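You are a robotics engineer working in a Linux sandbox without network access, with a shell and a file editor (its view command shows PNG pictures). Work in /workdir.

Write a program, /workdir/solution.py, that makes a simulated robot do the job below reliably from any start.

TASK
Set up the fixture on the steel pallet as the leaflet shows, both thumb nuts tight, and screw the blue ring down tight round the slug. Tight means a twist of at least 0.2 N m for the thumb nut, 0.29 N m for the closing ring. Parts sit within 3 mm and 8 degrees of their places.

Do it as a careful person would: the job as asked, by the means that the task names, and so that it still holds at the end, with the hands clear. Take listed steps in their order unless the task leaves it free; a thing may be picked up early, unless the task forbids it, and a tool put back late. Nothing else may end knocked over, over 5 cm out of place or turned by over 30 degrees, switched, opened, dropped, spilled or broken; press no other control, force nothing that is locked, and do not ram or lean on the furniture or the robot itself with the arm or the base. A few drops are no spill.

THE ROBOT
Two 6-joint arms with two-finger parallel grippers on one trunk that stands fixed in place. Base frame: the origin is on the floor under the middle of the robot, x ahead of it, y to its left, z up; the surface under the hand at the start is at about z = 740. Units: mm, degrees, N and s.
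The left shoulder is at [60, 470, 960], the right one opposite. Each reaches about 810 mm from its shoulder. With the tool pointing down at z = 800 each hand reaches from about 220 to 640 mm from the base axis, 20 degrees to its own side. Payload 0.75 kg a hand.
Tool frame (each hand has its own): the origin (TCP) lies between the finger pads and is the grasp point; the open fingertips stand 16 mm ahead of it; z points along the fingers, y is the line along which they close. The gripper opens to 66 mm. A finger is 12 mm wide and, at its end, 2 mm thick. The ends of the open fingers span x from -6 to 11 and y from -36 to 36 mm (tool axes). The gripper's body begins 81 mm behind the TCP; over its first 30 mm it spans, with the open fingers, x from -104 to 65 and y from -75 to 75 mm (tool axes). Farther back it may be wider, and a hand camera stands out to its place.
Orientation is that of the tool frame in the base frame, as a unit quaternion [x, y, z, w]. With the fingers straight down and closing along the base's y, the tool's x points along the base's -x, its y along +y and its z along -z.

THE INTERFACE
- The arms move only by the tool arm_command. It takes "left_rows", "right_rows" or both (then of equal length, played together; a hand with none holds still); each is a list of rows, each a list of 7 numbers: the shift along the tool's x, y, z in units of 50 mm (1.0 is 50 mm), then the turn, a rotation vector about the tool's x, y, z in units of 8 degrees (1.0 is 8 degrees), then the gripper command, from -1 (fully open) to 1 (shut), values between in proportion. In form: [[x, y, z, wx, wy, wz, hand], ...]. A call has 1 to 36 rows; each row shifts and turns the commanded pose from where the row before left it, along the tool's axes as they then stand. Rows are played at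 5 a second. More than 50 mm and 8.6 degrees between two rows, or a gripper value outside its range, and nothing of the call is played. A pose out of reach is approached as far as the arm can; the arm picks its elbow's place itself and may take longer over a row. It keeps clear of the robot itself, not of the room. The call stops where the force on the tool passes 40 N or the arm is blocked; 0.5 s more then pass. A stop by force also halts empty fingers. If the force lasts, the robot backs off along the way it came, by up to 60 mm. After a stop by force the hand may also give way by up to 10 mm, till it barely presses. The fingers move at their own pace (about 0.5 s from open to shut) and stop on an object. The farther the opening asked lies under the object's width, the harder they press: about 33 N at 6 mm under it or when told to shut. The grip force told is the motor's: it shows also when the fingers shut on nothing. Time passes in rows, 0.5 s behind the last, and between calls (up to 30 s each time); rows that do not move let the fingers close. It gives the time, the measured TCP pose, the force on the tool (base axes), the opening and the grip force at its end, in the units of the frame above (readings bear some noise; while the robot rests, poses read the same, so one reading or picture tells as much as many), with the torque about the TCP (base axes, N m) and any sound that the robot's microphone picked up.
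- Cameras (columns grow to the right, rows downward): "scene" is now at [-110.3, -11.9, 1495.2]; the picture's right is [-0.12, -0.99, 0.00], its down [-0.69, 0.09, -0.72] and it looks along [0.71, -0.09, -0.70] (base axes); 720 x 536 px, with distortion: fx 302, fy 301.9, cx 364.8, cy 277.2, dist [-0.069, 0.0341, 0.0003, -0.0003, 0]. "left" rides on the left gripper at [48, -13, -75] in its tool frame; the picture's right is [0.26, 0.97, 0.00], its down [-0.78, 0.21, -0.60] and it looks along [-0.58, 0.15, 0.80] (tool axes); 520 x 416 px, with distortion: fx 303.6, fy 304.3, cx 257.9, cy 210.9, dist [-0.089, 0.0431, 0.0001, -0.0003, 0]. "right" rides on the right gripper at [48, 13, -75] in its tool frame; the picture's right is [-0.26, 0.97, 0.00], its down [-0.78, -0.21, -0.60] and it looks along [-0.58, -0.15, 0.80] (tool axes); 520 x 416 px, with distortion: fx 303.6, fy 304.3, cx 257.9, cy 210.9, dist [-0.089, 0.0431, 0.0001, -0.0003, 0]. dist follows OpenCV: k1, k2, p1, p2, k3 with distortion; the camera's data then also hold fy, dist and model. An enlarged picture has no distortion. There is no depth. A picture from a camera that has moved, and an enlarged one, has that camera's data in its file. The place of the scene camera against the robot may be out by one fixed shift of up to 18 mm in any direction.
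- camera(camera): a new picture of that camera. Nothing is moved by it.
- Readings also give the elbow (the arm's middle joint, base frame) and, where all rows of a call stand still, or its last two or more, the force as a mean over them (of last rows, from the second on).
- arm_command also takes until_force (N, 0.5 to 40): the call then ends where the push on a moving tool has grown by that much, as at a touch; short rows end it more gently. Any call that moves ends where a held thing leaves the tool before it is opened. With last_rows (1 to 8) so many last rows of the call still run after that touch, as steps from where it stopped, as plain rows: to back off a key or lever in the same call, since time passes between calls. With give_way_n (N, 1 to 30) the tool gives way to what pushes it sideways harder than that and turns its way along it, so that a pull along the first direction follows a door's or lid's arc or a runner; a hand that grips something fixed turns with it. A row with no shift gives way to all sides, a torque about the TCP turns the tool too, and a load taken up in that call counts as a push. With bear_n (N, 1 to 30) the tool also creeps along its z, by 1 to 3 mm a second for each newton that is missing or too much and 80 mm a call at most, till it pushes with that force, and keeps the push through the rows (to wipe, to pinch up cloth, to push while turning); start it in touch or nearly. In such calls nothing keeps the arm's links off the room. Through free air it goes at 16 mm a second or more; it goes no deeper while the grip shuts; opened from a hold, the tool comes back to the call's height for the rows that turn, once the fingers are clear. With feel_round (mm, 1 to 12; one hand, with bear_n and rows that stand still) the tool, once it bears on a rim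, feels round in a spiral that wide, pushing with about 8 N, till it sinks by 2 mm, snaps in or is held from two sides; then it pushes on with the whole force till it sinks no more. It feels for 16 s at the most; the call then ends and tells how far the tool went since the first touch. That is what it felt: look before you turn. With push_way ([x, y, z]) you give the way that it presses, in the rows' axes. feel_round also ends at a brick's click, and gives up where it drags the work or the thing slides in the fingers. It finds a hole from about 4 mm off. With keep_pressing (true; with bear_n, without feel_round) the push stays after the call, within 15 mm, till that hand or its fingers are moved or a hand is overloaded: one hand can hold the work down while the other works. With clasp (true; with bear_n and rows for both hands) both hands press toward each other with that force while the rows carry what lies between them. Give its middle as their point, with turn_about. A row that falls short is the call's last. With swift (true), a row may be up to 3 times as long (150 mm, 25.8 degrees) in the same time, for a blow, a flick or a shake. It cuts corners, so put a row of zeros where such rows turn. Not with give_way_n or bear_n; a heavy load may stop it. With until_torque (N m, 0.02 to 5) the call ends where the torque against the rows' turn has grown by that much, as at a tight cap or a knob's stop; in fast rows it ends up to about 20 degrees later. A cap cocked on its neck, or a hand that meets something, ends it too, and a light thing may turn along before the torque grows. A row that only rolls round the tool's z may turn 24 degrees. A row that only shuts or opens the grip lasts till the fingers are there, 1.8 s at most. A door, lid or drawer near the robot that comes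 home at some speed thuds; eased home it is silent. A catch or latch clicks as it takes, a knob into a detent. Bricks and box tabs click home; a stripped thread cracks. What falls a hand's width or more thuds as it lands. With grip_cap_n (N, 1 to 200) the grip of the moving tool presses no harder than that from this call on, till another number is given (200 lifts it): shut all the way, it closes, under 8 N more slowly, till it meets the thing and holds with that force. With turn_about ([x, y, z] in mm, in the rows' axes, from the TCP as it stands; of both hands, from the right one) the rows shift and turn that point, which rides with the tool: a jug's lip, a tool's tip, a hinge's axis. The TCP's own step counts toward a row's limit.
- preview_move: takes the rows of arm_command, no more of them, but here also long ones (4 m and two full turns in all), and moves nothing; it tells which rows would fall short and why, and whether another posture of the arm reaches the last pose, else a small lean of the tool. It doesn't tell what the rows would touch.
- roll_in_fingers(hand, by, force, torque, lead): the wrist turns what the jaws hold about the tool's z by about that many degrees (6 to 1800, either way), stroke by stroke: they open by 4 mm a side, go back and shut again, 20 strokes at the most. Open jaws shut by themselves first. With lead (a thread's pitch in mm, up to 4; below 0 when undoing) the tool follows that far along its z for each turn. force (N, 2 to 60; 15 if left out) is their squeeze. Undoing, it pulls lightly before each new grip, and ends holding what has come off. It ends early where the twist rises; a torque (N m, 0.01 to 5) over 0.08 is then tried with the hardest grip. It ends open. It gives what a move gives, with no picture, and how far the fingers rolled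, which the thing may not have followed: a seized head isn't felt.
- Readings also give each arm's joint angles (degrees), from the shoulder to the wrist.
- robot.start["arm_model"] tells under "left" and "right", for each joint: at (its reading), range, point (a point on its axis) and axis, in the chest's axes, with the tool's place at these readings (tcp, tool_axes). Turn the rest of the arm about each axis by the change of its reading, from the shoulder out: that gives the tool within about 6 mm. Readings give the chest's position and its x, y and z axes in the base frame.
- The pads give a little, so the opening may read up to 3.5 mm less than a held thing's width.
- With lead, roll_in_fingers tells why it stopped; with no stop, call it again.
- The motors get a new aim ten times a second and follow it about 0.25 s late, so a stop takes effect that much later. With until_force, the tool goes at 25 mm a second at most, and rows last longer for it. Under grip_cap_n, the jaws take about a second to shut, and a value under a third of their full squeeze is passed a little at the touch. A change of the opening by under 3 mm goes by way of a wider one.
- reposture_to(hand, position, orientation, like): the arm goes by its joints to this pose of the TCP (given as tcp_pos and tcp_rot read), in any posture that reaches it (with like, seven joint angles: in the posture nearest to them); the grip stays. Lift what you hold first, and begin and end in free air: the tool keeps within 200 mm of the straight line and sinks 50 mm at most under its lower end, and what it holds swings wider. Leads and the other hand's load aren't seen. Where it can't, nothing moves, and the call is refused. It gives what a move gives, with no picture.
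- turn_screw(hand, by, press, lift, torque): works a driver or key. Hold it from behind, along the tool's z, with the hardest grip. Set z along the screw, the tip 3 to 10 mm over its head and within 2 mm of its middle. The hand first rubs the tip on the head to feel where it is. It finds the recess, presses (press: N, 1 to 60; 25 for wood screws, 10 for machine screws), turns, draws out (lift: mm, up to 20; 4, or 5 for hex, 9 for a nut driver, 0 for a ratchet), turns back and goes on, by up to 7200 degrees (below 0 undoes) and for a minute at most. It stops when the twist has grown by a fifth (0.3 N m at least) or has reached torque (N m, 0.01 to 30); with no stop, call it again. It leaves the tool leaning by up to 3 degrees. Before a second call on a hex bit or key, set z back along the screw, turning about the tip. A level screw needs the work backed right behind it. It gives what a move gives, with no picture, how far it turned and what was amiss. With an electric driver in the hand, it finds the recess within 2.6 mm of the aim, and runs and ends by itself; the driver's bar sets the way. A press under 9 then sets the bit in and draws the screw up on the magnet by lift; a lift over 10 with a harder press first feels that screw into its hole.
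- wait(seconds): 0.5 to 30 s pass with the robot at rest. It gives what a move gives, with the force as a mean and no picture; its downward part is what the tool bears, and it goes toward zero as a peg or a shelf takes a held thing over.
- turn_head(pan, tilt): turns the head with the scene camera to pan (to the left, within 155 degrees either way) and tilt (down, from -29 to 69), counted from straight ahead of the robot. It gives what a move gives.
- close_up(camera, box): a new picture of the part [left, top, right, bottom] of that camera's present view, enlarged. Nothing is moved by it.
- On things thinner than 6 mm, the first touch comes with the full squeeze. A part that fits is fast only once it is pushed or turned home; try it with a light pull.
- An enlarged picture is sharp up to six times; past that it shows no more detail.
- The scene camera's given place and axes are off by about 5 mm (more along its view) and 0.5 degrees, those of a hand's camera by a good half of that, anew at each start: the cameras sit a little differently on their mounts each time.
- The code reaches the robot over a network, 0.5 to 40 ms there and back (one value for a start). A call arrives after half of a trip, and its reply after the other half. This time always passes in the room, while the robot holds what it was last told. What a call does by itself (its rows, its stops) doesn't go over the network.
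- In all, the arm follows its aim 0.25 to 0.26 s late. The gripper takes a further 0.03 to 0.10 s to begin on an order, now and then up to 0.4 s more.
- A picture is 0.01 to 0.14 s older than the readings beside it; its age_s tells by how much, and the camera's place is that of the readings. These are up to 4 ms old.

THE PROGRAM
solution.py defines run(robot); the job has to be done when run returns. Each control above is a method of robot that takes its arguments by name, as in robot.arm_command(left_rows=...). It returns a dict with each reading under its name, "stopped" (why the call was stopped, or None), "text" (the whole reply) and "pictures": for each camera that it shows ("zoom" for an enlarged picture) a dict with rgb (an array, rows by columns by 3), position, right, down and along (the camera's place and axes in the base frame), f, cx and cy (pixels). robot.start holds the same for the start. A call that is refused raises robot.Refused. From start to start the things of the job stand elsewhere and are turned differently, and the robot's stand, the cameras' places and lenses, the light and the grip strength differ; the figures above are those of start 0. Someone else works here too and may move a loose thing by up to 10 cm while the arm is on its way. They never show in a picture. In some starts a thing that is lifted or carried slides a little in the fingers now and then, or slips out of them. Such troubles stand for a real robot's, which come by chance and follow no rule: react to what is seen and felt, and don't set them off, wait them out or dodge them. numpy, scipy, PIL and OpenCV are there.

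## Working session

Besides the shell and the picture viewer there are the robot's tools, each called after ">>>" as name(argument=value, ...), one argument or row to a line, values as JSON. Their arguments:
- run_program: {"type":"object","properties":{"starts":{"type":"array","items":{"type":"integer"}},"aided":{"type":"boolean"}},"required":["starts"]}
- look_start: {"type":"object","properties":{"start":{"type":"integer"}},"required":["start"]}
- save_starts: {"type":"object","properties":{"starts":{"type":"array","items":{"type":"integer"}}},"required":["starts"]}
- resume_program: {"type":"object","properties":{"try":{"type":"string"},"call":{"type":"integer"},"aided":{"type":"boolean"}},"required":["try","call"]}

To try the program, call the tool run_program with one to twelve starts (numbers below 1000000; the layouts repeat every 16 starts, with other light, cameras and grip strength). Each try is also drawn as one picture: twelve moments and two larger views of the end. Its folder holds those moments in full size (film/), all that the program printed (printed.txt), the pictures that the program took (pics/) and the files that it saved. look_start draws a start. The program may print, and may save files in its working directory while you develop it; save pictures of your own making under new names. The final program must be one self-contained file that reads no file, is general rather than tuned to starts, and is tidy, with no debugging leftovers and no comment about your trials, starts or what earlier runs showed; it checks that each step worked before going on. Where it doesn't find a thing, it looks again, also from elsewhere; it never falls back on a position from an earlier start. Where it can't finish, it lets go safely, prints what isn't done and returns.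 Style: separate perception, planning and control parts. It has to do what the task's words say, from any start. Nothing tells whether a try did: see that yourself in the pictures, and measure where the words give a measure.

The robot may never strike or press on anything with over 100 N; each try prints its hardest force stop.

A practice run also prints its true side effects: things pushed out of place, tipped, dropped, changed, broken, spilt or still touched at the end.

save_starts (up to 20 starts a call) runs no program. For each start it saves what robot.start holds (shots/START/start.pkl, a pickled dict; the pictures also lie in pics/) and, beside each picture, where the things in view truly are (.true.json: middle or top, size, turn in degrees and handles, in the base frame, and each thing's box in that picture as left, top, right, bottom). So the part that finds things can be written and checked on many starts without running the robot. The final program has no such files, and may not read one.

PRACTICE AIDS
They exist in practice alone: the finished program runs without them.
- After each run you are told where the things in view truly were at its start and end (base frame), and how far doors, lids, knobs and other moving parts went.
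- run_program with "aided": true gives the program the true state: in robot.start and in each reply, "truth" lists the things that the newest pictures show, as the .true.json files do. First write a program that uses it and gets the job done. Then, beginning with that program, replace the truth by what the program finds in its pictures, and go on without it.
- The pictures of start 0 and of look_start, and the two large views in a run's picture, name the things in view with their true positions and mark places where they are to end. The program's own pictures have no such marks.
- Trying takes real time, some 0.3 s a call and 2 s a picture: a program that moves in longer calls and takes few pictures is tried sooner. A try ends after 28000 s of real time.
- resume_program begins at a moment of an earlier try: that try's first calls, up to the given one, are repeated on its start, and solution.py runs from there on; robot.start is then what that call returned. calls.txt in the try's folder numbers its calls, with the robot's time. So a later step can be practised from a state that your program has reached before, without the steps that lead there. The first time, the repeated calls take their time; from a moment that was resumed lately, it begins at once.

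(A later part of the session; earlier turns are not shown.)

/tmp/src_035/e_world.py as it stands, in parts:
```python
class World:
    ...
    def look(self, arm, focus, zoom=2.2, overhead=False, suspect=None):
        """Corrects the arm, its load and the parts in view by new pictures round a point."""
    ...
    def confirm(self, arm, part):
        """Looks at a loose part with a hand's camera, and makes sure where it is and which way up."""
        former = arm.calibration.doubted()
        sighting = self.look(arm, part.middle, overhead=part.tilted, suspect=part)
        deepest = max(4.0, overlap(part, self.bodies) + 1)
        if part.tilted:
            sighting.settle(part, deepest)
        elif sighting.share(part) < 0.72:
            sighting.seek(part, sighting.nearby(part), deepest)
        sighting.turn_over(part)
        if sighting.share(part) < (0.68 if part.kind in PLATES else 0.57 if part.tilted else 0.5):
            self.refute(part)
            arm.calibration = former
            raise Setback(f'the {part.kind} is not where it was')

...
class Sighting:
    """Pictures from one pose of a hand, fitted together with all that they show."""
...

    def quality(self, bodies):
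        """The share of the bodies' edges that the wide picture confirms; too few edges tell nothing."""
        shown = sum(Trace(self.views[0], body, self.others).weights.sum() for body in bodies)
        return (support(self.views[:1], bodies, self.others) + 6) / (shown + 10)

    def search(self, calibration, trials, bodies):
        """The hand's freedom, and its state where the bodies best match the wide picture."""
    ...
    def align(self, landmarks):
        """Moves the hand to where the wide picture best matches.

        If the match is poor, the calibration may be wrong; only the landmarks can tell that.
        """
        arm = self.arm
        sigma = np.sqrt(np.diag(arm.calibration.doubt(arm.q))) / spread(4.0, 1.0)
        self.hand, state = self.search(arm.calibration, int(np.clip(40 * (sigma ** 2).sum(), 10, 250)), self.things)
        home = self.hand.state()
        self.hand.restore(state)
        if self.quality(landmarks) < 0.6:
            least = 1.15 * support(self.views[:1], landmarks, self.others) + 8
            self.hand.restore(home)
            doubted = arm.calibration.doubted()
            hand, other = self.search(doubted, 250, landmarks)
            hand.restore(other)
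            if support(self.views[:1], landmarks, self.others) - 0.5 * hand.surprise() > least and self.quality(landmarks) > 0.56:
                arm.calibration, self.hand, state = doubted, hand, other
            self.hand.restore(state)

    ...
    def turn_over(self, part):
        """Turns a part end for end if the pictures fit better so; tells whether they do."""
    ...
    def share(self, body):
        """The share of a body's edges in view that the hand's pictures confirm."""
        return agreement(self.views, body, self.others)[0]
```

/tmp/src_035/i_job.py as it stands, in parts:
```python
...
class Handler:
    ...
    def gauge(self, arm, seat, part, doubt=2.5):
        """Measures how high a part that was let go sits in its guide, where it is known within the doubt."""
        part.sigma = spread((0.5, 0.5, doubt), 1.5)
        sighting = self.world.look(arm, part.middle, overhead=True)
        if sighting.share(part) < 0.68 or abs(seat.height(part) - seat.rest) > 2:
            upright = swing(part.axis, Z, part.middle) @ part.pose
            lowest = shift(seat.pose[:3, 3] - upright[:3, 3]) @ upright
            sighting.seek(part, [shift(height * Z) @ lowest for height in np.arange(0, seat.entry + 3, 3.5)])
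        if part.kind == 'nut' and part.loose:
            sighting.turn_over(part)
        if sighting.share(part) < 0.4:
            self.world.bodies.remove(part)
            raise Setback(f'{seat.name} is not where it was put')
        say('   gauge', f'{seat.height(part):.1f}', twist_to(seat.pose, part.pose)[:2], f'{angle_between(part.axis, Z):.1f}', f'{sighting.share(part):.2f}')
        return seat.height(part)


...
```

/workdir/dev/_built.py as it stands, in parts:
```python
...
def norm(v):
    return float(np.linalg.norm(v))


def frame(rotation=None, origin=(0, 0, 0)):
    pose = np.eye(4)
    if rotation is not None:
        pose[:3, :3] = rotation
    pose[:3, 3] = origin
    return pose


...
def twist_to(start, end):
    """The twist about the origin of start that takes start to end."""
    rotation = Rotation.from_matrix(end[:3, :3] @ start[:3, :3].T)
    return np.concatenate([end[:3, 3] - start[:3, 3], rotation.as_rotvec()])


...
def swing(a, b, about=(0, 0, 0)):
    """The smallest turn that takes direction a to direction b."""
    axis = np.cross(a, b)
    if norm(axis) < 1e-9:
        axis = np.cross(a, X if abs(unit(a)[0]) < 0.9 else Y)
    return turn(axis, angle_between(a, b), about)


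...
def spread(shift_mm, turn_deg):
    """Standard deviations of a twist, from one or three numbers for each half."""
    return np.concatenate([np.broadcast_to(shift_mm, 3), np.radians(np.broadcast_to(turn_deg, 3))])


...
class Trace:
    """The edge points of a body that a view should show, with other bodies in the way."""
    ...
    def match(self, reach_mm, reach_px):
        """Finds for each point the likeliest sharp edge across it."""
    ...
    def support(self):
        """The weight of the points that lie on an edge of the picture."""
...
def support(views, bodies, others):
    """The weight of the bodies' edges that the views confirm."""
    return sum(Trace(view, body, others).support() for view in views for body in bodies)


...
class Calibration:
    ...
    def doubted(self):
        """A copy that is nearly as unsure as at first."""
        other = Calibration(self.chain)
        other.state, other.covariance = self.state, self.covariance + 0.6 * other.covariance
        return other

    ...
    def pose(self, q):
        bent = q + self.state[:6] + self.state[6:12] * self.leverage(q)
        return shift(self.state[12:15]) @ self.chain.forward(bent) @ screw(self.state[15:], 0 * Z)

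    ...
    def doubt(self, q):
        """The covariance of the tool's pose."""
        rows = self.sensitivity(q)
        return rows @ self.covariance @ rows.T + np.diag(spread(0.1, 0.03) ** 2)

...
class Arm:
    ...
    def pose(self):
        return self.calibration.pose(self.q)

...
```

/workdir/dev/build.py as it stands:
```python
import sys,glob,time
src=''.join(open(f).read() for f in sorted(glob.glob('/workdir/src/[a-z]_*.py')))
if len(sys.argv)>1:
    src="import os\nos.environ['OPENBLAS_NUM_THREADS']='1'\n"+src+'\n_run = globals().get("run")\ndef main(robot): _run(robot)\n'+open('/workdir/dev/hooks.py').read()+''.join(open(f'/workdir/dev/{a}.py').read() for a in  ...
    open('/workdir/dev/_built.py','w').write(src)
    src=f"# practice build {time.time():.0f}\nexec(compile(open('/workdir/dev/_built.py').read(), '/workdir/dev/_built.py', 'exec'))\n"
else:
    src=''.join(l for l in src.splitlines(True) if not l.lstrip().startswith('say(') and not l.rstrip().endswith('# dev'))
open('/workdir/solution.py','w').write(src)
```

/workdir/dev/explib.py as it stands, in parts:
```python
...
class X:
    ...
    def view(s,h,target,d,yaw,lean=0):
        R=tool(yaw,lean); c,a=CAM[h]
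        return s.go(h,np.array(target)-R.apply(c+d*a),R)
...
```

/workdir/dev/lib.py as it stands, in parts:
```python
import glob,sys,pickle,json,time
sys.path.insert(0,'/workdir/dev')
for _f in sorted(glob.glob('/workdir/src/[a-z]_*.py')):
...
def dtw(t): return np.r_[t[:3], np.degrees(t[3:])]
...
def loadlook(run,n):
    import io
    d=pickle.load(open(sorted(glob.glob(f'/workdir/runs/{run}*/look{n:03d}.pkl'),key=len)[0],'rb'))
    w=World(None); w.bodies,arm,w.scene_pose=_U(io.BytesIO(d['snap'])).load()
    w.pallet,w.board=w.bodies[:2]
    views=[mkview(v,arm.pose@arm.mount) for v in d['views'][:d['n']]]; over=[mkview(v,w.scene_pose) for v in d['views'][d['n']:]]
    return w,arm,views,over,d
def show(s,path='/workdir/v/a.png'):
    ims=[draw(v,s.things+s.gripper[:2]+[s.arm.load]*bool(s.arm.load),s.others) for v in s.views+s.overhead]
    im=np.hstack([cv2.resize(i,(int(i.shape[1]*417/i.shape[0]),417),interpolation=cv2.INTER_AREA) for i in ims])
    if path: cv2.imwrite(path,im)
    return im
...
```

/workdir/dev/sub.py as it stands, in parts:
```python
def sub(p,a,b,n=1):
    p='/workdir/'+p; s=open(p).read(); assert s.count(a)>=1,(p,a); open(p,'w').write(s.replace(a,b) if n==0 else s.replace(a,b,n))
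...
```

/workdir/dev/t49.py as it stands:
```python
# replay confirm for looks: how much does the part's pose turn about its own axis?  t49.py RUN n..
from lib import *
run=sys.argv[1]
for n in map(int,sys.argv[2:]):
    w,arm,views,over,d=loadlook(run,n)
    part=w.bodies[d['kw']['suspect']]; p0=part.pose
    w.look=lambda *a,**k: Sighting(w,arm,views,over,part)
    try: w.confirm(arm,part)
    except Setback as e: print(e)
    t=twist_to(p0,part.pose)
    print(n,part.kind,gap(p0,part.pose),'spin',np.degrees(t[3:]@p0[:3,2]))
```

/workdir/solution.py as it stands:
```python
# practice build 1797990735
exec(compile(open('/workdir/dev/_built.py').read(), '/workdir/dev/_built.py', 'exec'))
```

```bash
cd /workdir/dev; cat > /tmp/ed.py <<'EOF'
import sys; sys.path.insert(0,'/workdir/dev')
from sub import *
sub('src/e_world.py','''        former = arm.calibration.doubted()
        sighting = self.look(arm, part.middle, overhead=part.tilted, suspect=part)''','''        former, noted = arm.calibration.doubted(), part.pose
        sighting = self.look(arm, part.middle, overhead=part.tilted, suspect=part)''')
sub('src/e_world.py','''        sighting.turn_over(part)
        if sighting.share(part) < (0.68''','''        sighting.turn_over(part)
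        if part.kind in ROUND_KINDS:  # no picture tells their turn about their own axis
            part.pose = frame((swing(noted[:3, 2], part.axis) @ noted)[:3, :3], part.pose[:3, 3])
        if sighting.share(part) < (0.68''')
sub('src/e_world.py','''    def quality(self, bodies):
        """The share of the bodies' edges that the wide picture confirms; too few edges tell nothing."""
        shown = sum(Trace(self.views[0], body, self.others).weights.sum() for body in bodies)
        return (support(self.views[:1], bodies, self.others) + 6) / (shown + 10)
''','''    def shown(self, bodies):
        """How much of the bodies' edges the wide picture should show."""
        return sum(Trace(self.views[0], body, self.others).weights.sum() for body in bodies)

    def quality(self, bodies):
        """The share of the bodies' edges that the wide picture confirms; too few edges tell nothing."""
        return (support(self.views[:1], bodies, self.others) + 6) / (self.shown(bodies) + 10)
''')
sub('src/e_world.py','''        """Moves the hand to where the wide picture best matches.

        If the match is poor, the calibration may be wrong; only the landmarks can tell that.
        """
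        arm = self.arm
        sigma = np.sqrt(np.diag(arm.calibration.doubt(arm.q))) / spread(4.0, 1.0)
        self.hand, state = self.search(arm.calibration, int(np.clip(40 * (sigma ** 2).sum(), 10, 250)), self.things)
''','''        """Moves the hand to where the wide picture best matches.

        A suspect part has a say in that only if little of the fixture is in view. If the match
        is poor, the calibration may be wrong; only the landmarks can tell that.
        """
        arm = self.arm
        sigma = np.sqrt(np.diag(arm.calibration.doubt(arm.q))) / spread(4.0, 1.0)
        bodies = landmarks if self.shown([body for body in self.world.fixture if body in landmarks]) > 70 else self.things
        self.hand, state = self.search(arm.calibration, int(np.clip(40 * (sigma ** 2).sum(), 10, 250)), bodies)
''')
sub('src/i_job.py','''        sighting = self.world.look(arm, part.middle, overhead=True)
        if sighting.share(part) < 0.68 or''','''        sighting = self.world.look(arm, part.middle, overhead=True, suspect=part)
        if sighting.share(part) < 0.68 or''')
EOF
python3 /tmp/ed.py; cat > t52.py <<'EOF'
# replay confirm + gauge looks with the current source; compare with the log.  t52.py RUN..
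from lib import *
import re
say=lambda *a: None
n=0
for d in sorted(sum((glob.glob(f'/workdir/runs/{a}*/') for a in sys.argv[1:]),[])):
    run=d.split('/')[-2]; L=open(d+'log.txt').read().split('\n')
    for i,l in enumerate(L[:-1]):
        m=re.match(r'\s+look(\d+) c\d+ t\d+ (\w) d \[(.*?)\] q([\d.]+) (.*)',l)
        if not m: continue
        v=np.array(m[3].split(),float); q=float(m[4]); isg=L[i+1].startswith('   gauge')
        w,arm,views,over,dd=loadlook(run,int(m[1])); k=dd['kw'].get('suspect'); b=arm.pose
        if k is None and not isg: continue
        part=w.bodies[k] if k is not None else min([x for x in w.bodies if x.kind in w.KIT],key=lambda x:norm(x.middle-dd['focus']))
        if not isg and sum(Trace(views[0],x,w.bodies+arm.bodies(arm.pose)).weights.sum() for x in w.fixture)<=70: continue
        s=Sighting(w,arm,views,over,part); v2=dtw(twist_to(b,arm.pose)); q2=s.quality(s.things); n+=1
        if norm(v2[:3]-v[:3])>1.2 or abs(q2-q)>.05: print(run,m[1],'gauge' if isg else 'confirm',part.kind,v,q,'->',v2.round(1),f'{q2:.2f} {s.share(part):.2f} |',m[5][:90],flush=True)
print('done',n)
EOF
(timeout 570 python3 t52.py 035 > /tmp/g1.txt 2>&1 &  timeout 570 python3 t52.py 034 > /tmp/g2.txt 2>&1; wait); cat /tmp/g[12].txt; python3 t49.py 035_start142 39 40 41
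```

```text
035_start116 23 gauge chuck [ 4.  -1.1  8.2  0.2  2.7  0.3] 0.68 -> [ 0.  0.  0.  0.  0. -0.] 0.52 0.36 | pallet0.40 riser0.52 chuck0.75![ 2 -1  8]t3/0 2.0s
035_start116 47 gauge nut [-2.9  1.  -7.7 -0.5 -1.6 -0.4] 0.8 -> [-3.1  1.4 -8.5 -0.5 -1.4 -0.4] 0.85 0.85 | nut0.82 pin0.78 1.4s
done 363
034_start116 18 confirm chuck [-0.1  0.3  1.  -0.  -0.1  0.2] 0.21 -> [-0.5  1.6 -0.6 -0.5 -0.3  0.4] 0.22 0.28 | chuck0.29![-53 -29  39]t43/20 4.1s
done 379
39 nut (1.4129678247935769, np.float64(2.0917559707843982)) spin 8.476147760228749e-16
40 nut (0.5298482457742298, np.float64(1.8260834824711778)) spin -6.578048638680167e-16
41 nut (0.052273284774176275, np.float64(0.32424139490288356)) spin -2.132826971059823e-16
```

```bash
cd /workdir; python3 dev/build.py -; cat solution.py
```

```text
# practice build 1797995428
exec(compile(open('/workdir/dev/_built.py').read(), '/workdir/dev/_built.py', 'exec'))
```

>>> run_program(
  starts=[150,151,152,153,154,155,157,158,159,161],
  aided=true,
)

```text
start 150: the program ran to its end; ended at 780 s after 518 calls; force stops 0; side effects: none; picture: runs/036_start150/film.png
truly, at the start (base frame, mm): dowel pin middle [286.0, 112.0, 778.0], turned 42.0 degrees; dowel pin middle [304.0, 58.0, 778.0], turned 28.0 degrees; riser plate middle [395.0, 135.0, 765.0], turned -90.0 degrees; chuck body middle [550.0, 54.0, 776.0], turned 78.0 degrees; soft jaw middle [400.0, -185.0, 777.0], turned -90.0 degrees; soft jaw middle [400.0, -260.0, 777.0], turned -90.0 degrees; slim aluminium slug middle [577.0, -174.0, 769.0], turned -46.0 degrees; thumb nut middle [304.0, -135.0, 766.0], turned 148.0 degrees; thumb nut middle [337.0, -307.0, 766.0], turned -104.0 degrees; closing ring middle [576.0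, -75.0, 767.0], turned 103.0 degrees; steel pallet middle [400.0, -50.0, 792.0], turned -90.0 degrees; fixture kit board middle [410.0, -50.0, 759.0], turned -90.0 degrees; knurled collet nut middle [490.0, 330.0, 752.0], turned 90.0 degrees; knurled collet nut middle [556.0, 330.0, 752.0], turned 90.0 degrees; white banded end mill middle [509.0, 399.0, 781.0], turned -90.0 degrees; fixture leaflet middle [745.0, -114.0, 873.0], turned -89.0 degrees
truly, at the end (base frame, mm): dowel pin middle [400.0, -88.0, 784.0], turned 72.0 degrees; dowel pin middle [400.0, -12.0, 784.0], turned 57.0 degrees; riser plate middle [400.0, -50.0, 787.0], turned -90.0 degrees; chuck body middle [400.0, -51.0, 812.0], turned 90.0 degrees; soft jaw middle [390.0, -50.0, 825.0], turned 89.0 degrees; soft jaw middle [410.0, -50.0, 825.0], turned -90.0 degrees; slim aluminium slug middle [400.0, -50.0, 835.0], turned -35.0 degrees; thumb nut middle [400.0, -112.0, 814.0], turned 99.0 degrees; thumb nut middle [400.0, 12.0, 814.0], turned -102.0 degrees; closing ring middle [400.0, -51.0, 833.0], turned -167.0 degrees; white banded end mill middle [509.0, 399.0, 781.0], turned -90.0 degrees; yellow collet middle [509.0, 451.0, 760.0], turned -90.0 degrees; yellow banded spot drill middle [557.0, 399.0, 781.0], turned -90.0 degrees; knurled collet nut middle [490.0, 330.0, 752.0], turned 90.0 degrees; blue collet middle [557.0, 451.0, 760.0], turned -90.0 degrees; red banded ball mill middle [605.0, 399.0, 781.0], turned -90.0 degrees
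Trying again, because the riser is not where it was.
A thumb nut bears a twist of 0.32 N m.
A thumb nut bears a twist of 0.34 N m.
The ring bears a twist of 0.63 N m.
The fixture is set up, and both nuts and the ring are tight.
real 991 cpu 122

start 151: the program ran to its end; ended at 785 s after 531 calls; force stops 0; side effects: none; picture: runs/036_start151/film.png
truly, at the start (base frame, mm): dowel pin middle [289.0, 209.0, 778.0], turned -46.0 degrees; dowel pin middle [288.0, 171.0, 778.0], turned -62.0 degrees; riser plate middle [402.0, 250.0, 760.0], turned 79.0 degrees; chuck body middle [508.0, 73.0, 776.0], turned 93.0 degrees; soft jaw middle [400.0, -185.0, 777.0], turned -90.0 degrees; soft jaw middle [400.0, -260.0, 777.0], turned -90.0 degrees; slim aluminium slug middle [466.0, -270.0, 787.0], turned 25.0 degrees; thumb nut middle [511.0, -337.0, 748.0], turned -120.0 degrees; thumb nut middle [585.0, -286.0, 748.0], turned 55.0 degrees; closing ring middle [572.0, -193.0, 768.0], turned 120.0 degrees; steel pallet middle [400.0, -50.0, 792.0], turned -90.0 degrees; fixture kit board middle [410.0, -50.0, 759.0], turned -90.0 degrees; knurled collet nut middle [490.0, 330.0, 752.0], turned 90.0 degrees; knurled collet nut middle [556.0, 330.0, 752.0], turned 90.0 degrees; fixture leaflet middle [741.0, 59.0, 873.0], turned -91.0 degrees; white banded end mill middle [509.0, 399.0, 781.0], turned -90.0 degrees
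truly, at the end (base frame, mm): dowel pin middle [400.0, -12.0, 784.0], turned -93.0 degrees; dowel pin middle [400.0, -88.0, 784.0], turned 58.0 degrees; riser plate middle [400.0, -51.0, 787.0], turned -90.0 degrees; chuck body middle [400.0, -50.0, 812.0], turned 90.0 degrees; soft jaw middle [390.0, -50.0, 825.0], turned 89.0 degrees; soft jaw middle [410.0, -50.0, 825.0], turned -91.0 degrees; slim aluminium slug middle [400.0, -50.0, 835.0], turned 40.0 degrees; thumb nut middle [400.0, 12.0, 814.0], turned -156.0 degrees; thumb nut middle [399.0, -112.0, 814.0], turned 65.0 degrees; closing ring middle [400.0, -50.0, 833.0], turned 114.0 degrees; white banded end mill middle [509.0, 399.0, 781.0], turned -90.0 degrees; yellow collet middle [509.0, 451.0, 760.0], turned -90.0 degrees; yellow banded spot drill middle [557.0, 399.0, 781.0], turned -90.0 degrees; blue collet middle [557.0, 451.0, 760.0], turned -90.0 degrees; knurled collet nut middle [490.0, 330.0, 752.0], turned 90.0 degrees; red banded ball mill middle [605.0, 399.0, 781.0], turned -90.0 degrees
Trying again, because the nut is not where it was.
A thumb nut bears a twist of 0.32 N m.
A thumb nut bears a twist of 0.33 N m.
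The ring bears a twist of 0.49 N m.
The fixture is set up, and both nuts and the ring are tight.
real 1053 cpu 128

start 152: the program ran to its end; ended at 929 s after 625 calls; force stops 0; side effects: none; picture: runs/036_start152/film.png
truly, at the start (base frame, mm): dowel pin middle [365.0, -55.0, 778.0], turned -90.0 degrees; dowel pin middle [567.0, -119.0, 778.0], turned -92.0 degrees; riser plate middle [380.0, 180.0, 760.0], turned -180.0 degrees; chuck body middle [619.0, 98.0, 774.0], turned 104.0 degrees; soft jaw middle [450.0, -235.0, 777.0], turned -90.0 degrees; soft jaw middle [450.0, -310.0, 777.0], turned -90.0 degrees; slim aluminium slug middle [262.0, -270.0, 752.0], turned -90.0 degrees; thumb nut middle [434.0, 43.0, 766.0], turned 103.0 degrees; thumb nut middle [532.0, -172.0, 766.0], turned -19.0 degrees; closing ring middle [400.0, -275.0, 773.0], turned 180.0 degrees; steel pallet middle [450.0, -100.0, 792.0], turned -90.0 degrees; fixture kit board middle [460.0, -100.0, 759.0], turned -90.0 degrees; knurled collet nut middle [540.0, 280.0, 752.0], turned 90.0 degrees; white banded end mill middle [559.0, 349.0, 781.0], turned -90.0 degrees; knurled collet nut middle [606.0, 280.0, 752.0], turned 90.0 degrees; yellow banded spot drill middle [607.0, 349.0, 781.0], turned -90.0 degrees
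truly, at the end (base frame, mm): dowel pin middle [450.0, -62.0, 784.0], turned -59.0 degrees; dowel pin middle [450.0, -138.0, 784.0], turned -33.0 degrees; riser plate middle [449.0, -101.0, 787.0], turned 90.0 degrees; chuck body middle [450.0, -100.0, 812.0], turned 90.0 degrees; soft jaw middle [460.0, -100.0, 825.0], turned -89.0 degrees; slim aluminium slug middle [451.0, -100.0, 835.0], turned -75.0 degrees; thumb nut middle [449.0, -39.0, 814.0], turned 78.0 degrees; thumb nut middle [449.0, -163.0, 814.0], turned -37.0 degrees; closing ring middle [450.0, -100.0, 833.0], turned 179.0 degrees; white banded end mill middle [559.0, 349.0, 781.0], turned -90.0 degrees; yellow collet middle [559.0, 401.0, 760.0], turned -90.0 degrees; yellow banded spot drill middle [607.0, 349.0, 781.0], turned -90.0 degrees; blue collet middle [607.0, 401.0, 760.0], turned -90.0 degrees; knurled collet nut middle [540.0, 280.0, 752.0], turned 90.0 degrees; red collet middle [655.0, 401.0, 760.0], turned -90.0 degrees; red banded ball mill middle [655.0, 349.0, 781.0], turned -90.0 degrees
A thumb nut bears a twist of 0.31 N m.
A thumb nut bears a twist of 0.31 N m.
The ring bears a twist of 0.46 N m.
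The fixture is set up, and both nuts and the ring are tight.
real 1196 cpu 171

start 153: the program ran to its end; ended at 952 s after 642 calls; force stops 0; side effects: none; picture: runs/036_start153/film.png
truly, at the start (base frame, mm): dowel pin middle [395.0, 177.0, 778.0], turned 127.0 degrees; dowel pin middle [330.0, 141.0, 778.0], turned -80.0 degrees; riser plate middle [464.0, 268.0, 765.0], turned 139.0 degrees; chuck body middle [588.0, 126.0, 776.0], turned -84.0 degrees; soft jaw middle [450.0, -135.0, 777.0], turned -90.0 degrees; soft jaw middle [450.0, -210.0, 777.0], turned -90.0 degrees; slim aluminium slug middle [290.0, -186.0, 769.0], turned 164.0 degrees; thumb nut middle [347.0, 76.0, 766.0], turned 152.0 degrees; thumb nut middle [356.0, -248.0, 766.0], turned 75.0 degrees; closing ring middle [602.0, -143.0, 773.0], turned -105.0 degrees; steel pallet middle [450.0, 0.0, 792.0], turned -90.0 degrees; fixture kit board middle [460.0, 0.0, 759.0], turned -90.0 degrees; knurled collet nut middle [540.0, 380.0, 752.0], turned 90.0 degrees; white banded end mill middle [559.0, 449.0, 781.0], turned -90.0 degrees; knurled collet nut middle [606.0, 380.0, 752.0], turned 90.0 degrees; yellow banded spot drill middle [607.0, 449.0, 781.0], turned -90.0 degrees
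truly, at the end (base frame, mm): dowel pin middle [450.0, 38.0, 784.0], turned 79.0 degrees; dowel pin middle [450.0, -38.0, 784.0], turned -115.0 degrees; riser plate middle [450.0, 0.0, 787.0], turned 90.0 degrees; chuck body middle [450.0, 1.0, 812.0], turned -90.0 degrees; soft jaw middle [460.0, 1.0, 825.0], turned -90.0 degrees; slim aluminium slug middle [449.0, 1.0, 835.0], turned 180.0 degrees; thumb nut middle [450.0, 62.0, 814.0], turned 143.0 degrees; thumb nut middle [449.0, -62.0, 814.0], turned 71.0 degrees; closing ring middle [450.0, 1.0, 833.0], turned -107.0 degrees; white banded end mill middle [559.0, 449.0, 781.0], turned -90.0 degrees; yellow collet middle [559.0, 501.0, 760.0], turned -90.0 degrees; knurled collet nut middle [540.0, 380.0, 752.0], turned 90.0 degrees; yellow banded spot drill middle [607.0, 449.0, 781.0], turned -90.0 degrees; blue collet middle [607.0, 501.0, 760.0], turned -90.0 degrees; knurled collet nut middle [606.0, 380.0, 752.0], turned 90.0 degrees; red banded ball mill middle [655.0, 449.0, 781.0], turned -90.0 degrees
A thumb nut bears a twist of 0.32 N m.
A thumb nut bears a twist of 0.25 N m.
The ring bears a twist of 0.56 N m.
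The fixture is set up, and both nuts and the ring are tight.
real 1212 cpu 124

start 154: the program ran to its end; ended at 934 s after 597 calls; force stops 0; side effects: none; picture: runs/036_start154/film.png
truly, at the start (base frame, mm): dowel pin middle [336.0, 259.0, 778.0], turned 87.0 degrees; dowel pin middle [322.0, 197.0, 778.0], turned -18.0 degrees; riser plate middle [448.0, 212.0, 765.0], turned -96.0 degrees; chuck body middle [548.0, 265.0, 776.0], turned -109.0 degrees; soft jaw middle [450.0, -135.0, 777.0], turned -90.0 degrees; soft jaw middle [450.0, -210.0, 777.0], turned -90.0 degrees; slim aluminium slug middle [314.0, 60.0, 787.0], turned -4.0 degrees; thumb nut middle [346.0, -39.0, 766.0], turned -118.0 degrees; thumb nut middle [638.0, -223.0, 748.0], turned 8.0 degrees; closing ring middle [622.0, -54.0, 768.0], turned 56.0 degrees; steel pallet middle [450.0, 0.0, 792.0], turned -90.0 degrees; fixture kit board middle [460.0, 0.0, 759.0], turned -90.0 degrees; knurled collet nut middle [540.0, 380.0, 752.0], turned 90.0 degrees
truly, at the end (base frame, mm): dowel pin middle [450.0, -38.0, 784.0], turned 42.0 degrees; dowel pin middle [450.0, 38.0, 784.0], turned -60.0 degrees; riser plate middle [450.0, 0.0, 787.0], turned 90.0 degrees; chuck body middle [451.0, 0.0, 812.0], turned -90.0 degrees; soft jaw middle [460.0, 0.0, 825.0], turned -89.0 degrees; slim aluminium slug middle [450.0, -1.0, 835.0], turned -20.0 degrees; thumb nut middle [449.0, -61.0, 814.0], turned -146.0 degrees; thumb nut middle [450.0, 63.0, 814.0], turned 52.0 degrees; closing ring middle [451.0, 0.0, 833.0], turned 41.0 degrees; white banded end mill middle [559.0, 449.0, 781.0], turned -90.0 degrees; yellow collet middle [559.0, 501.0, 760.0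], turned -90.0 degrees; knurled collet nut middle [540.0, 380.0, 752.0], turned 90.0 degrees; yellow banded spot drill middle [607.0, 449.0, 781.0], turned -90.0 degrees; blue collet middle [607.0, 501.0, 760.0], turned -90.0 degrees; knurled collet nut middle [606.0, 380.0, 752.0], turned 90.0 degrees; red banded ball mill middle [655.0, 449.0, 781.0], turned -90.0 degrees
A thumb nut bears a twist of 0.32 N m.
A thumb nut bears a twist of 0.33 N m.
The ring bears a twist of 0.47 N m.
The fixture is set up, and both nuts and the ring are tight.
real 1217 cpu 132

start 155: the program ran to its end; ended at 764 s after 538 calls; force stops 0; side effects: none; picture: runs/036_start155/film.png
truly, at the start (base frame, mm): dowel pin middle [550.0, 166.0, 778.0], turned 25.0 degrees; dowel pin middle [504.0, 190.0, 778.0], turned 34.0 degrees; riser plate middle [379.0, 387.0, 765.0], turned 98.0 degrees; chuck body middle [544.0, 379.0, 776.0], turned -132.0 degrees; soft jaw middle [400.0, 15.0, 777.0], turned -90.0 degrees; soft jaw middle [400.0, -60.0, 777.0], turned -90.0 degrees; slim aluminium slug middle [365.0, 19.0, 787.0], turned -89.0 degrees; thumb nut middle [241.0, -79.0, 748.0], turned -178.0 degrees; thumb nut middle [451.0, -81.0, 766.0], turned -120.0 degrees; closing ring middle [511.0, -10.0, 773.0], turned 105.0 degrees; steel pallet middle [400.0, 150.0, 792.0], turned -90.0 degrees; fixture kit board middle [410.0, 150.0, 759.0], turned -90.0 degrees; knurled collet nut middle [490.0, 530.0, 752.0], turned 90.0 degrees; white banded end mill middle [509.0, 599.0, 781.0], turned -90.0 degrees; knurled collet nut middle [556.0, 530.0, 752.0], turned 90.0 degrees
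truly, at the end (base frame, mm): dowel pin middle [400.0, 188.0, 784.0], turned -34.0 degrees; dowel pin middle [399.0, 112.0, 784.0], turned -27.0 degrees; riser plate middle [399.0, 151.0, 787.0], turned 89.0 degrees; chuck body middle [400.0, 150.0, 812.0], turned -90.0 degrees; slim aluminium slug middle [400.0, 150.0, 835.0], turned -105.0 degrees; thumb nut middle [399.0, 213.0, 814.0], turned -52.0 degrees; thumb nut middle [399.0, 89.0, 814.0], turned -142.0 degrees; closing ring middle [400.0, 150.0, 833.0], turned 107.0 degrees; knurled collet nut middle [490.0, 530.0, 752.0], turned 90.0 degrees; white banded end mill middle [509.0, 599.0, 781.0], turned -90.0 degrees; yellow banded spot drill middle [557.0, 599.0, 781.0], turned -90.0 degrees; knurled collet nut middle [556.0, 530.0, 752.0], turned 90.0 degrees; yellow collet middle [509.0, 651.0, 760.0], turned -90.0 degrees; red banded ball mill middle [605.0, 599.0, 781.0], turned -90.0 degrees; blue collet middle [557.0, 651.0, 760.0], turned -90.0 degrees; knurled collet nut middle [622.0, 530.0, 752.0], turned 90.0 degrees
A thumb nut bears a twist of 0.33 N m.
A thumb nut bears a twist of 0.32 N m.
The ring bears a twist of 0.46 N m.
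The fixture is set up, and both nuts and the ring are tight.
real 1000 cpu 117

start 157: the program ran to its end; ended at 939 s after 635 calls; force stops 0; side effects: none; picture: runs/036_start157/film.png
truly, at the start (base frame, mm): dowel pin middle [289.0, 188.0, 778.0], turned -116.0 degrees; dowel pin middle [322.0, 50.0, 778.0], turned 175.0 degrees; riser plate middle [395.0, 235.0, 765.0], turned -90.0 degrees; chuck body middle [510.0, 288.0, 776.0], turned 51.0 degrees; soft jaw middle [400.0, -85.0, 777.0], turned -90.0 degrees; soft jaw middle [400.0, -160.0, 777.0], turned -90.0 degrees; slim aluminium slug middle [475.0, -146.0, 787.0], turned -75.0 degrees; thumb nut middle [573.0, 63.0, 751.0], turned 36.0 degrees; thumb nut middle [536.0, -39.0, 766.0], turned 35.0 degrees; closing ring middle [263.0, -225.0, 765.0], turned 102.0 degrees; steel pallet middle [400.0, 50.0, 792.0], turned -90.0 degrees; fixture kit board middle [410.0, 50.0, 759.0], turned -90.0 degrees; knurled collet nut middle [490.0, 430.0, 752.0], turned 90.0 degrees; fixture leaflet middle [745.0, 28.0, 873.0], turned -85.0 degrees
truly, at the end (base frame, mm): dowel pin middle [400.0, 12.0, 784.0], turned -164.0 degrees; dowel pin middle [400.0, 88.0, 784.0], turned 146.0 degrees; riser plate middle [400.0, 51.0, 787.0], turned -90.0 degrees; chuck body middle [401.0, 50.0, 812.0], turned 90.0 degrees; soft jaw middle [410.0, 50.0, 825.0], turned -90.0 degrees; slim aluminium slug middle [400.0, 51.0, 835.0], turned -56.0 degrees; thumb nut middle [400.0, 113.0, 814.0], turned -160.0 degrees; thumb nut middle [399.0, -11.0, 814.0], turned 15.0 degrees; closing ring middle [401.0, 50.0, 833.0], turned -59.0 degrees; white banded end mill middle [509.0,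 499.0, 781.0], turned -90.0 degrees; knurled collet nut middle [490.0, 430.0, 752.0], turned 90.0 degrees; yellow collet middle [509.0, 551.0, 760.0], turned -90.0 degrees; yellow banded spot drill middle [557.0, 499.0, 781.0], turned -90.0 degrees; blue collet middle [557.0, 551.0, 760.0], turned -90.0 degrees; knurled collet nut middle [556.0, 430.0, 752.0], turned 90.0 degrees; red banded ball mill middle [605.0, 499.0, 781.0], turned -90.0 degrees
Trying again, because the chuck is not where it was.
A thumb nut bears a twist of 0.32 N m.
A thumb nut bears a twist of 0.32 N m.
The ring bears a twist of 0.46 N m.
The fixture is set up, and both nuts and the ring are tight.
real 1196 cpu 167

start 158: the program ran to its end; ended at 1095 s after 713 calls; force stops 0; side effects: none; picture: runs/036_start158/film.png
truly, at the start (base frame, mm): dowel pin middle [470.0, 215.0, 778.0], turned -169.0 degrees; dowel pin middle [511.0, 215.0, 778.0], turned -15.0 degrees; riser plate middle [495.0, 315.0, 765.0], turned -27.0 degrees; chuck body middle [541.0, 16.0, 776.0], turned -97.0 degrees; soft jaw middle [400.0, -85.0, 777.0], turned -90.0 degrees; soft jaw middle [400.0, -160.0, 777.0], turned -90.0 degrees; slim aluminium slug middle [550.0, 171.0, 787.0], turned 94.0 degrees; thumb nut middle [417.0, -262.0, 748.0], turned -85.0 degrees; thumb nut middle [352.0, -160.0, 766.0], turned 86.0 degrees; closing ring middle [528.0, -173.0, 773.0], turned 92.0 degrees; steel pallet middle [400.0, 50.0, 792.0], turned -90.0 degrees; fixture kit board middle [410.0, 50.0, 759.0], turned -90.0 degrees; knurled collet nut middle [490.0, 430.0, 752.0], turned 90.0 degrees; white banded end mill middle [509.0, 499.0, 781.0], turned -90.0 degrees; knurled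 collet nut middle [556.0, 430.0, 752.0], turned 90.0 degrees; yellow banded spot drill middle [557.0, 499.0, 781.0], turned -90.0 degrees
truly, at the end (base frame, mm): dowel pin middle [400.0, 12.0, 784.0], turned 121.0 degrees; dowel pin middle [400.0, 88.0, 784.0], turned -77.0 degrees; riser plate middle [400.0, 50.0, 787.0], turned -90.0 degrees; chuck body middle [400.0, 50.0, 812.0], turned -90.0 degrees; slim aluminium slug middle [401.0, 49.0, 835.0], turned 64.0 degrees; thumb nut middle [400.0, 112.0, 814.0], turned 65.0 degrees; thumb nut middle [399.0, -12.0, 814.0], turned 82.0 degrees; closing ring middle [400.0, 50.0, 833.0], turned 104.0 degrees; white banded end mill middle [509.0, 499.0, 781.0], turned -90.0 degrees; knurled collet nut middle [490.0, 430.0, 752.0], turned 90.0 degrees; yellow collet middle [509.0, 551.0, 760.0], turned -90.0 degrees; yellow banded spot drill middle [557.0, 499.0, 781.0], turned -90.0 degrees; blue collet middle [557.0, 551.0, 760.0], turned -90.0 degrees; knurled collet nut middle [556.0, 430.0, 752.0], turned 90.0 degrees; red banded ball mill middle [605.0, 499.0, 781.0], turned -90.0 degrees; red collet middle [605.0, 551.0, 760.0], turned -90.0 degrees
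A thumb nut bears a twist of 0.34 N m.
A thumb nut bears a twist of 0.33 N m.
Trying again, because the jaw slipped out of the fingers.
Trying again, because the jaw slipped out of the fingers.
Trying again, because the jaw slipped out of the fingers.
The ring bears a twist of 0.45 N m.
The fixture is set up, and both nuts and the ring are tight.
real 1357 cpu 213

start 159: the program ran to its end; ended at 993 s after 687 calls; force stops 0; side effects: none; picture: runs/036_start159/film.png
truly, at the start (base frame, mm): dowel pin middle [328.0, 105.0, 778.0], turned 147.0 degrees; dowel pin middle [543.0, 86.0, 778.0], turned 111.0 degrees; riser plate middle [406.0, 192.0, 765.0], turned 90.0 degrees; chuck body middle [609.0, 257.0, 776.0], turned 105.0 degrees; soft jaw middle [450.0, -135.0, 777.0], turned -90.0 degrees; soft jaw middle [450.0, -210.0, 777.0], turned -90.0 degrees; slim aluminium slug middle [591.0, -157.0, 787.0], turned 148.0 degrees; thumb nut middle [530.0, -183.0, 766.0], turned 44.0 degrees; thumb nut middle [328.0, -152.0, 766.0], turned 10.0 degrees; closing ring middle [583.0, 20.0, 773.0], turned 59.0 degrees; steel pallet middle [450.0, 0.0, 792.0], turned -90.0 degrees; fixture kit board middle [460.0, 0.0, 759.0], turned -90.0 degrees; knurled collet nut middle [540.0, 380.0, 752.0], turned 90.0 degrees
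truly, at the end (base frame, mm): dowel pin middle [450.0, 37.0, 784.0], turned 123.0 degrees; dowel pin middle [450.0, -39.0, 784.0], turned 102.0 degrees; riser plate middle [450.0, -1.0, 787.0], turned 90.0 degrees; chuck body middle [450.0, -1.0, 812.0], turned 90.0 degrees; soft jaw middle [461.0, -1.0, 825.0], turned -90.0 degrees; slim aluminium slug middle [451.0, -1.0, 835.0], turned 163.0 degrees; thumb nut middle [450.0, 62.0, 814.0], turned 34.0 degrees; thumb nut middle [449.0, -62.0, 814.0], turned -27.0 degrees; closing ring middle [450.0, -1.0, 833.0], turned 2.0 degrees; white banded end mill middle [559.0, 449.0, 781.0], turned -90.0 degrees; yellow collet middle [559.0, 501.0, 760.0], turned -90.0 degrees; knurled collet nut middle [540.0, 380.0, 752.0], turned 90.0 degrees; yellow banded spot drill middle [607.0, 449.0, 781.0], turned -90.0 degrees; blue collet middle [607.0, 501.0, 760.0], turned -90.0 degrees; knurled collet nut middle [606.0, 380.0, 752.0], turned 90.0 degrees; red banded ball mill middle [655.0, 449.0, 781.0], turned -90.0 degrees
Trying again, because the chuck slipped out of the fingers.
A thumb nut bears a twist of 0.36 N m.
A thumb nut bears a twist of 0.31 N m.
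The ring bears a twist of 0.50 N m.
The fixture is set up, and both nuts and the ring are tight.
real 1276 cpu 131

start 161: the program ran to its end; ended at 984 s after 664 calls; force stops 0; side effects: none; picture: runs/036_start161/film.png
truly, at the start (base frame, mm): dowel pin middle [369.0, -3.0, 778.0], turned -20.0 degrees; dowel pin middle [320.0, -109.0, 778.0], turned -105.0 degrees; riser plate middle [459.0, 202.0, 765.0], turned -99.0 degrees; chuck body middle [554.0, 88.0, 776.0], turned 96.0 degrees; soft jaw middle [450.0, -135.0, 777.0], turned -90.0 degrees; soft jaw middle [450.0, -210.0, 777.0], turned -90.0 degrees; slim aluminium slug middle [276.0, 36.0, 753.0], turned -91.0 degrees; thumb nut middle [327.0, -219.0, 766.0], turned -82.0 degrees; thumb nut middle [489.0, -199.0, 766.0], turned -169.0 degrees; closing ring middle [584.0, -204.0, 773.0], turned 154.0 degrees; steel pallet middle [450.0, 0.0, 792.0], turned -90.0 degrees; fixture kit board middle [460.0, 0.0, 759.0], turned -90.0 degrees; knurled collet nut middle [540.0, 380.0, 752.0], turned 90.0 degrees; knurled collet nut middle [606.0, 380.0, 752.0], turned 90.0 degrees; fixture leaflet middle [765.0, 66.0, 873.0], turned -87.0 degrees; white banded end mill middle [559.0, 449.0, 781.0], turned -90.0 degrees
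truly, at the end (base frame, mm): dowel pin middle [450.0, -38.0, 784.0], turned 11.0 degrees; dowel pin middle [451.0, 38.0, 784.0], turned -88.0 degrees; riser plate middle [451.0, 0.0, 787.0], turned -90.0 degrees; chuck body middle [451.0, 0.0, 812.0], turned 90.0 degrees; soft jaw middle [461.0, 0.0, 825.0], turned -90.0 degrees; slim aluminium slug middle [450.0, 1.0, 835.0], turned 56.0 degrees; thumb nut middle [451.0, 62.0, 814.0], turned 104.0 degrees; thumb nut middle [450.0, -62.0, 814.0], turned -172.0 degrees; closing ring middle [451.0, 0.0, 833.0], turned 155.0 degrees; white banded end mill middle [559.0, 449.0, 781.0], turned -90.0 degrees; yellow collet middle [559.0, 501.0, 760.0], turned -90.0 degrees; knurled collet nut middle [540.0, 380.0, 752.0], turned 90.0 degrees; yellow banded spot drill middle [607.0, 449.0, 781.0], turned -90.0 degrees; blue collet middle [607.0, 501.0, 760.0], turned -90.0 degrees; knurled collet nut middle [606.0, 380.0, 752.0], turned 90.0 degrees; red banded ball mill middle [655.0, 449.0, 781.0], turned -90.0 degrees
A thumb nut bears a twist of 0.30 N m.
A thumb nut bears a twist of 0.30 N m.
The ring bears a twist of 0.45 N m.
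The fixture is set up, and both nuts and the ring are tight.
real 1251 cpu 137
```

```bash
cd /workdir; rm -rf /tmp/src_036; cp -r src /tmp/src_036; python3 dev/sum.py 036 | cut -c1-330; awk '/SCREW a thumb/{n++} n==2' runs/036_start153/log.txt | grep -v "^   look\|CALL" | sed -n 1,90p | cut -c1-150; grep -ho "heard[^/]*\|[Ss]ound[^/]*" runs/03[4-6]*/log.txt | cut -c1-60 | sort | uniq -c | sort -rn | head
```

```text
== 036_start150
pin. pin. riser [the riser is not where it was] riser. chuck. nut. (right 0 300.0) T0.32 nut. (left 0 300.0) T0.34 jaw. jaw. slug. ring. (right 0 300.0) T0.63
   tilts []
== 036_start151
pin. pin. riser. chuck. nut [the nut is not where it was] nut. (right 0 300.0) T0.32 nut. (left 0 300.0) T0.33 jaw. jaw. slug. ring. (right 0 300.0) T0.49
   tilts []
== 036_start152
pin. pin. riser> riser> riser. chuck> chuck. nut. (right 0 305.0) T0.31 nut. (right 0 305.0) T0.31 jaw. jaw. slug> slug. ring. (right 0 305.0) T0.46
   tilts []
== 036_start153
pin. pin.. riser. chuck. nut. (right 0 300.0) T0.32 nut. (left 0 300.0) T0.25 jaw. jaw. slug. ring. (left -15 135.0) T0.56
   tilts []
== 036_start154
pin. pin. riser. chuck. nut. (right 0 305.0) T0.32 nut. (left 0 300.0) T0.33 jaw. jaw. slug. ring> ring. (left -15 120.0) T0.47
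   tilts []
== 036_start155
pin. pin. riser. chuck. nut. (left 0 300.0) T0.33 nut.. (left 0 300.0) T0.32 jaw. jaw. slug. ring. (left 0 305.0) T0.46
   tilts []
== 036_start157
pin. pin. riser. chuck [the chuck is not where it was] chuck. nut. (left 0 300.0) T0.32 nut> nut.. (left 0 305.0) T0.32 jaw> jaw. jaw> jaw. slug. ring. (left 0 300.0) T0.46
   tilts []
== 036_start158
pin.. pin. riser. chuck. nut. (right 0 300.0) T0.34 nut> nut. (left 0 305.0) T0.33 jaw> jaw. jaw> jaw [the jaw slipped out of the fingers] jaw> jaw> [the jaw slipped out of the fingers] jaw> [the jaw slipped out of the fingers] jaw> jaw. slug. ring. (left 0 300.0) T0.45
   tilts []
== 036_start159
pin. pin. riser> riser. chuck [the chuck slipped out of the fingers] chuck.. nut. (right 0 300.0) T0.36 nut.. (left 0 305.0) T0.31 jaw. jaw. slug. ring. (right -10 110.0) T0.50
   tilts []
== 036_start161
pin. pin. riser. chuck. nut.. (right 0 300.0) T0.30 nut. (left 0 305.0) T0.30 jaw. jaw. slug> slug. ring. (left -15 130.0) T0.45
   tilts []
SCREW a thumb nut left 0 300.0
   gauge 7.8 [-0.14 -0.06] 0.4 0.73
   gauge 8.4 [ 0.11 -0.25] 1.1 0.86
   stroke 148 [ 1.29 -0.11 21.36] [ 4.9 -5.4  5.2] 0.06 False 
   stroke 147 [ 0.19  0.19 21.08] [ 2.4 -3.4  6.4] 0.03 False 
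   gauge 6.6 [ 0.12 -0.37] 1.1 0.85
   stroke 148 [ 0.19  0.46 22.98] [0.2 0.3 6.2] 0.03 False 
   stroke 147 [ 0.34  0.14 21.49] [ 1.2 -0.5  7.8] 0.01 False 
   gauge 4.6 [ 0.17 -0.42] 1.1 0.81
   stroke 147 [ 0.93  0.25 21.19] [-3.3  2.7  3.3] 0.03 False 
   stroke 148 [-0.78  0.68 21.4 ] [-2.   0.2  4.1] 0.05 False 
   gauge 2.8 [ 0.25 -0.47] 1.1 0.87
   stroke 147 [-0.59  0.24 21.78] [ 0.1 -1.8  9. ] 0.03 False 
   stroke -51 [-6.65 -0.41 20.49] [-4.5  1.2  6.1] -0.30 True strayed
   gauge 1.4 [ 0.27 -0.39] 1.2 0.84
      tighten 3.0 0.02 [ 1.7 -4.6  4.5]
      tighten 6.0 0.17 [-4.8  5.1  0.7]
      tighten 7.9 0.17 [ 2.7 -3.6  5. ]
      tighten 9.9 0.27 [-4.9  4.7  0.2]
      tighten 10.7 0.28 [ 1.2 -3.7  4.3]
      tighten 11.5 0.26 [ 1.4 -0.4  8.5]
      tighten 12.5 0.27 [ 1.7 -2.6  4.8]
      tighten 13.3 0.31 [-0.1 -0.1  2.1]
      tighten 14.1 0.26 [-3.8  3.6 -1.2]
      tighten 15.0 0.24 [-6.4  6.2 -0.1]
      tighten 16.2 0.19 [ 2.6 -5.   5.5]
      tighten 17.9 0.26 [ 3.3 -4.4  2.6]
      tighten 18.9 0.19 [ 3.9 -5.8  6.8]
      tighten 20.6 0.20 [-5.5  4.9  0. ]
      tighten 22.2 0.15 [-4.4  4.4  0.4]
      tighten 24.4 0.15 [-2.9  2.9 -0.4]
      tighten 26.5 0.15 [ 1.3 -0.3  1.4]
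      tighten 28.7 0.15 [0.6 0.4 0.7]
      tighten 30.9 0.12 [ 2.1 -1.7  0.6]
      tighten 33.4 0.09 [ 0.7 -0.8  0.2]
      tighten 36.2 0.12 [ 2.2 -1.8  1.1]
      tighten 38.7 0.18 [-2.8  3.6 -0.7]
      tighten 40.5 0.24 [ 0.4  0.4 -0.4]
      tighten 41.7 0.24 [ 1.4 -0.8  0.1]
      tighten 42.9 0.30 [-4.4  5.8  0.3]
   quick None [ 5.41  3.32 23.81] [ 6.5 -5.1 -0.2]
   gauge 1.5 [ 0.2 -0.5] 1.1 0.83
BORNE a thumb nut 0.24500000000000005
CHECKPOINT jaw 395
PLAN jaw right cost 1.81 lean 15 depth 7 seat True [ 453.14 -142.54  776.85] [-0.01  0.    1.  ] [452.2   -6.43 806.  ] [-0.  0.  1.]
   enter jaw miss 0.9 from 3.0 to -6.3 [-0.4   1.02] [-0.9 -3.4  1. ]
   sink jaw -0.5 [0.45 0.17] [1.2 3.1 1. ]
   gauge -0.5 [-0.12  0.02] 0.3 0.84
PLAN jaw right cost 2.10 lean -20 depth 7 seat True [ 452.29 -217.11  777.07] [-0.  0.  1.] [452.05  -6.42 806.  ] [-0.  0.  1.]
   enter jaw miss 1.1 from 1.5 to -4.7 [ 0.25 -0.05] [-3.  -5.1 -0.4]
   sink jaw 2.9 [2.75 0.35] [4.9 6.7 7.8]
   sink jaw 1.2 [2.71 0.49] [1.  0.  2.7]
   sink jaw 0.8 [2.77 0.67] [1.4 0.5 5.3]
   gauge -0.3 [-0.03  0.62] 0.9 0.78
CHECKPOINT slug 449
PLAN slug right cost 0.97 lean -15 depth 7 seat True [ 291.9  -192.76  768.99] [-0. -0.  1.] [451.96  -6.51 806.  ] [-0.  0.  1.]
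   enter slug miss 1.1 from 4.5 to -6.3 [0.83 0.06] [ 7.8 10.3  0.1]
   sink slug 1.8 [0.99 0.84] [1.4 1.4 0.6]
   sink slug -0.2 [1.16 1.16] [1.7 0.6 5.3]
   gauge -0.0 [0.51 0.79] 0.9 0.80
CHECKPOINT ring 476
PLAN ring right cost 0.75 lean -20 depth 7 seat True [ 603.74 -149.55  773.24] [ 0.01 -0.    1.  ] [452.26  -6.51 818.  ] [-0.  0.  1.]
   enter ring miss 0.6 from 2.6 to -8.5 [-0.96  0.22] [0.6 1.5 1. ]
   sink ring 6.3 [0.37 0.42] [-2.  -1.8  9.5]
   gauge 6.4 [-0.34  0.37] 0.4 0.89
SCREW the ring left -15 135.0
   gauge 6.3 [-0.34  0.47] 0.6 0.85
   gauge 6.0 [-0.34  0.54] 0.5 0.88
   stroke 70 [ 1.34  1.86 27.  ] [-6.1  8.4  0.6] 0.07 False 
   stroke 70 [ 1.47  2.08 27.69] [-8.9  9.7  0.1] 0.06 False 
   stroke 71 [ 1.48  2.45 24.48] [-6.9  8.4  0.5] 0.10 False 
   stroke 70 [ 1.83  2.99 28.29] [-10.1   9.    0.3] 0.10 False 
   gauge 3.2 [-0.31  0.48] 0.6 0.88
   stroke -67 [-2.43  0.22 29.07] [-4.7  7.5 -0.5] -0.07 True 
   gauge 3.2 [-0.32  0.45] 0.5 0.90
      tighten 3.0 0.09 [  6.6 -10.4   4.6]
      tighten 6.0 0.09 [ 6.5 -9.4  3.9]
      tighten 9.0 0.12 [ 6.1 -9.4  3. ]
      tighten 12.0 0.06 [ 7.3 -9.5  3.7]
      tighten 15.0 0.09 [ 4.6 -7.1  4.3]
      tighten 18.0 0.09 [ 4.2 -5.9  2.5]
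      tighten 21.0 0.10 [ 5.3 -7.7  3.6]
      tighten 24.0 0.09 [ 5.  -7.1  3.3]
      tighten 27.0 0.08 [ 5.5 -7.8  3.3]
      tighten 30.0 0.09 [ 4.3 -6.5  3.8]
      tighten 33.0 0.04 [ 5.  -7.1  3.4]
      tighten 36.0 0.06 [ 3.  -5.4  2.1]
      tighten 39.0 0.09 [ 6.5 -7.8  2.4]
      tighten 42.0 0.05 [ 5.3 -7.5  2.4]
   quick None [-0.92  2.85 26.37] [-4.8  7.1 -0.3]
```

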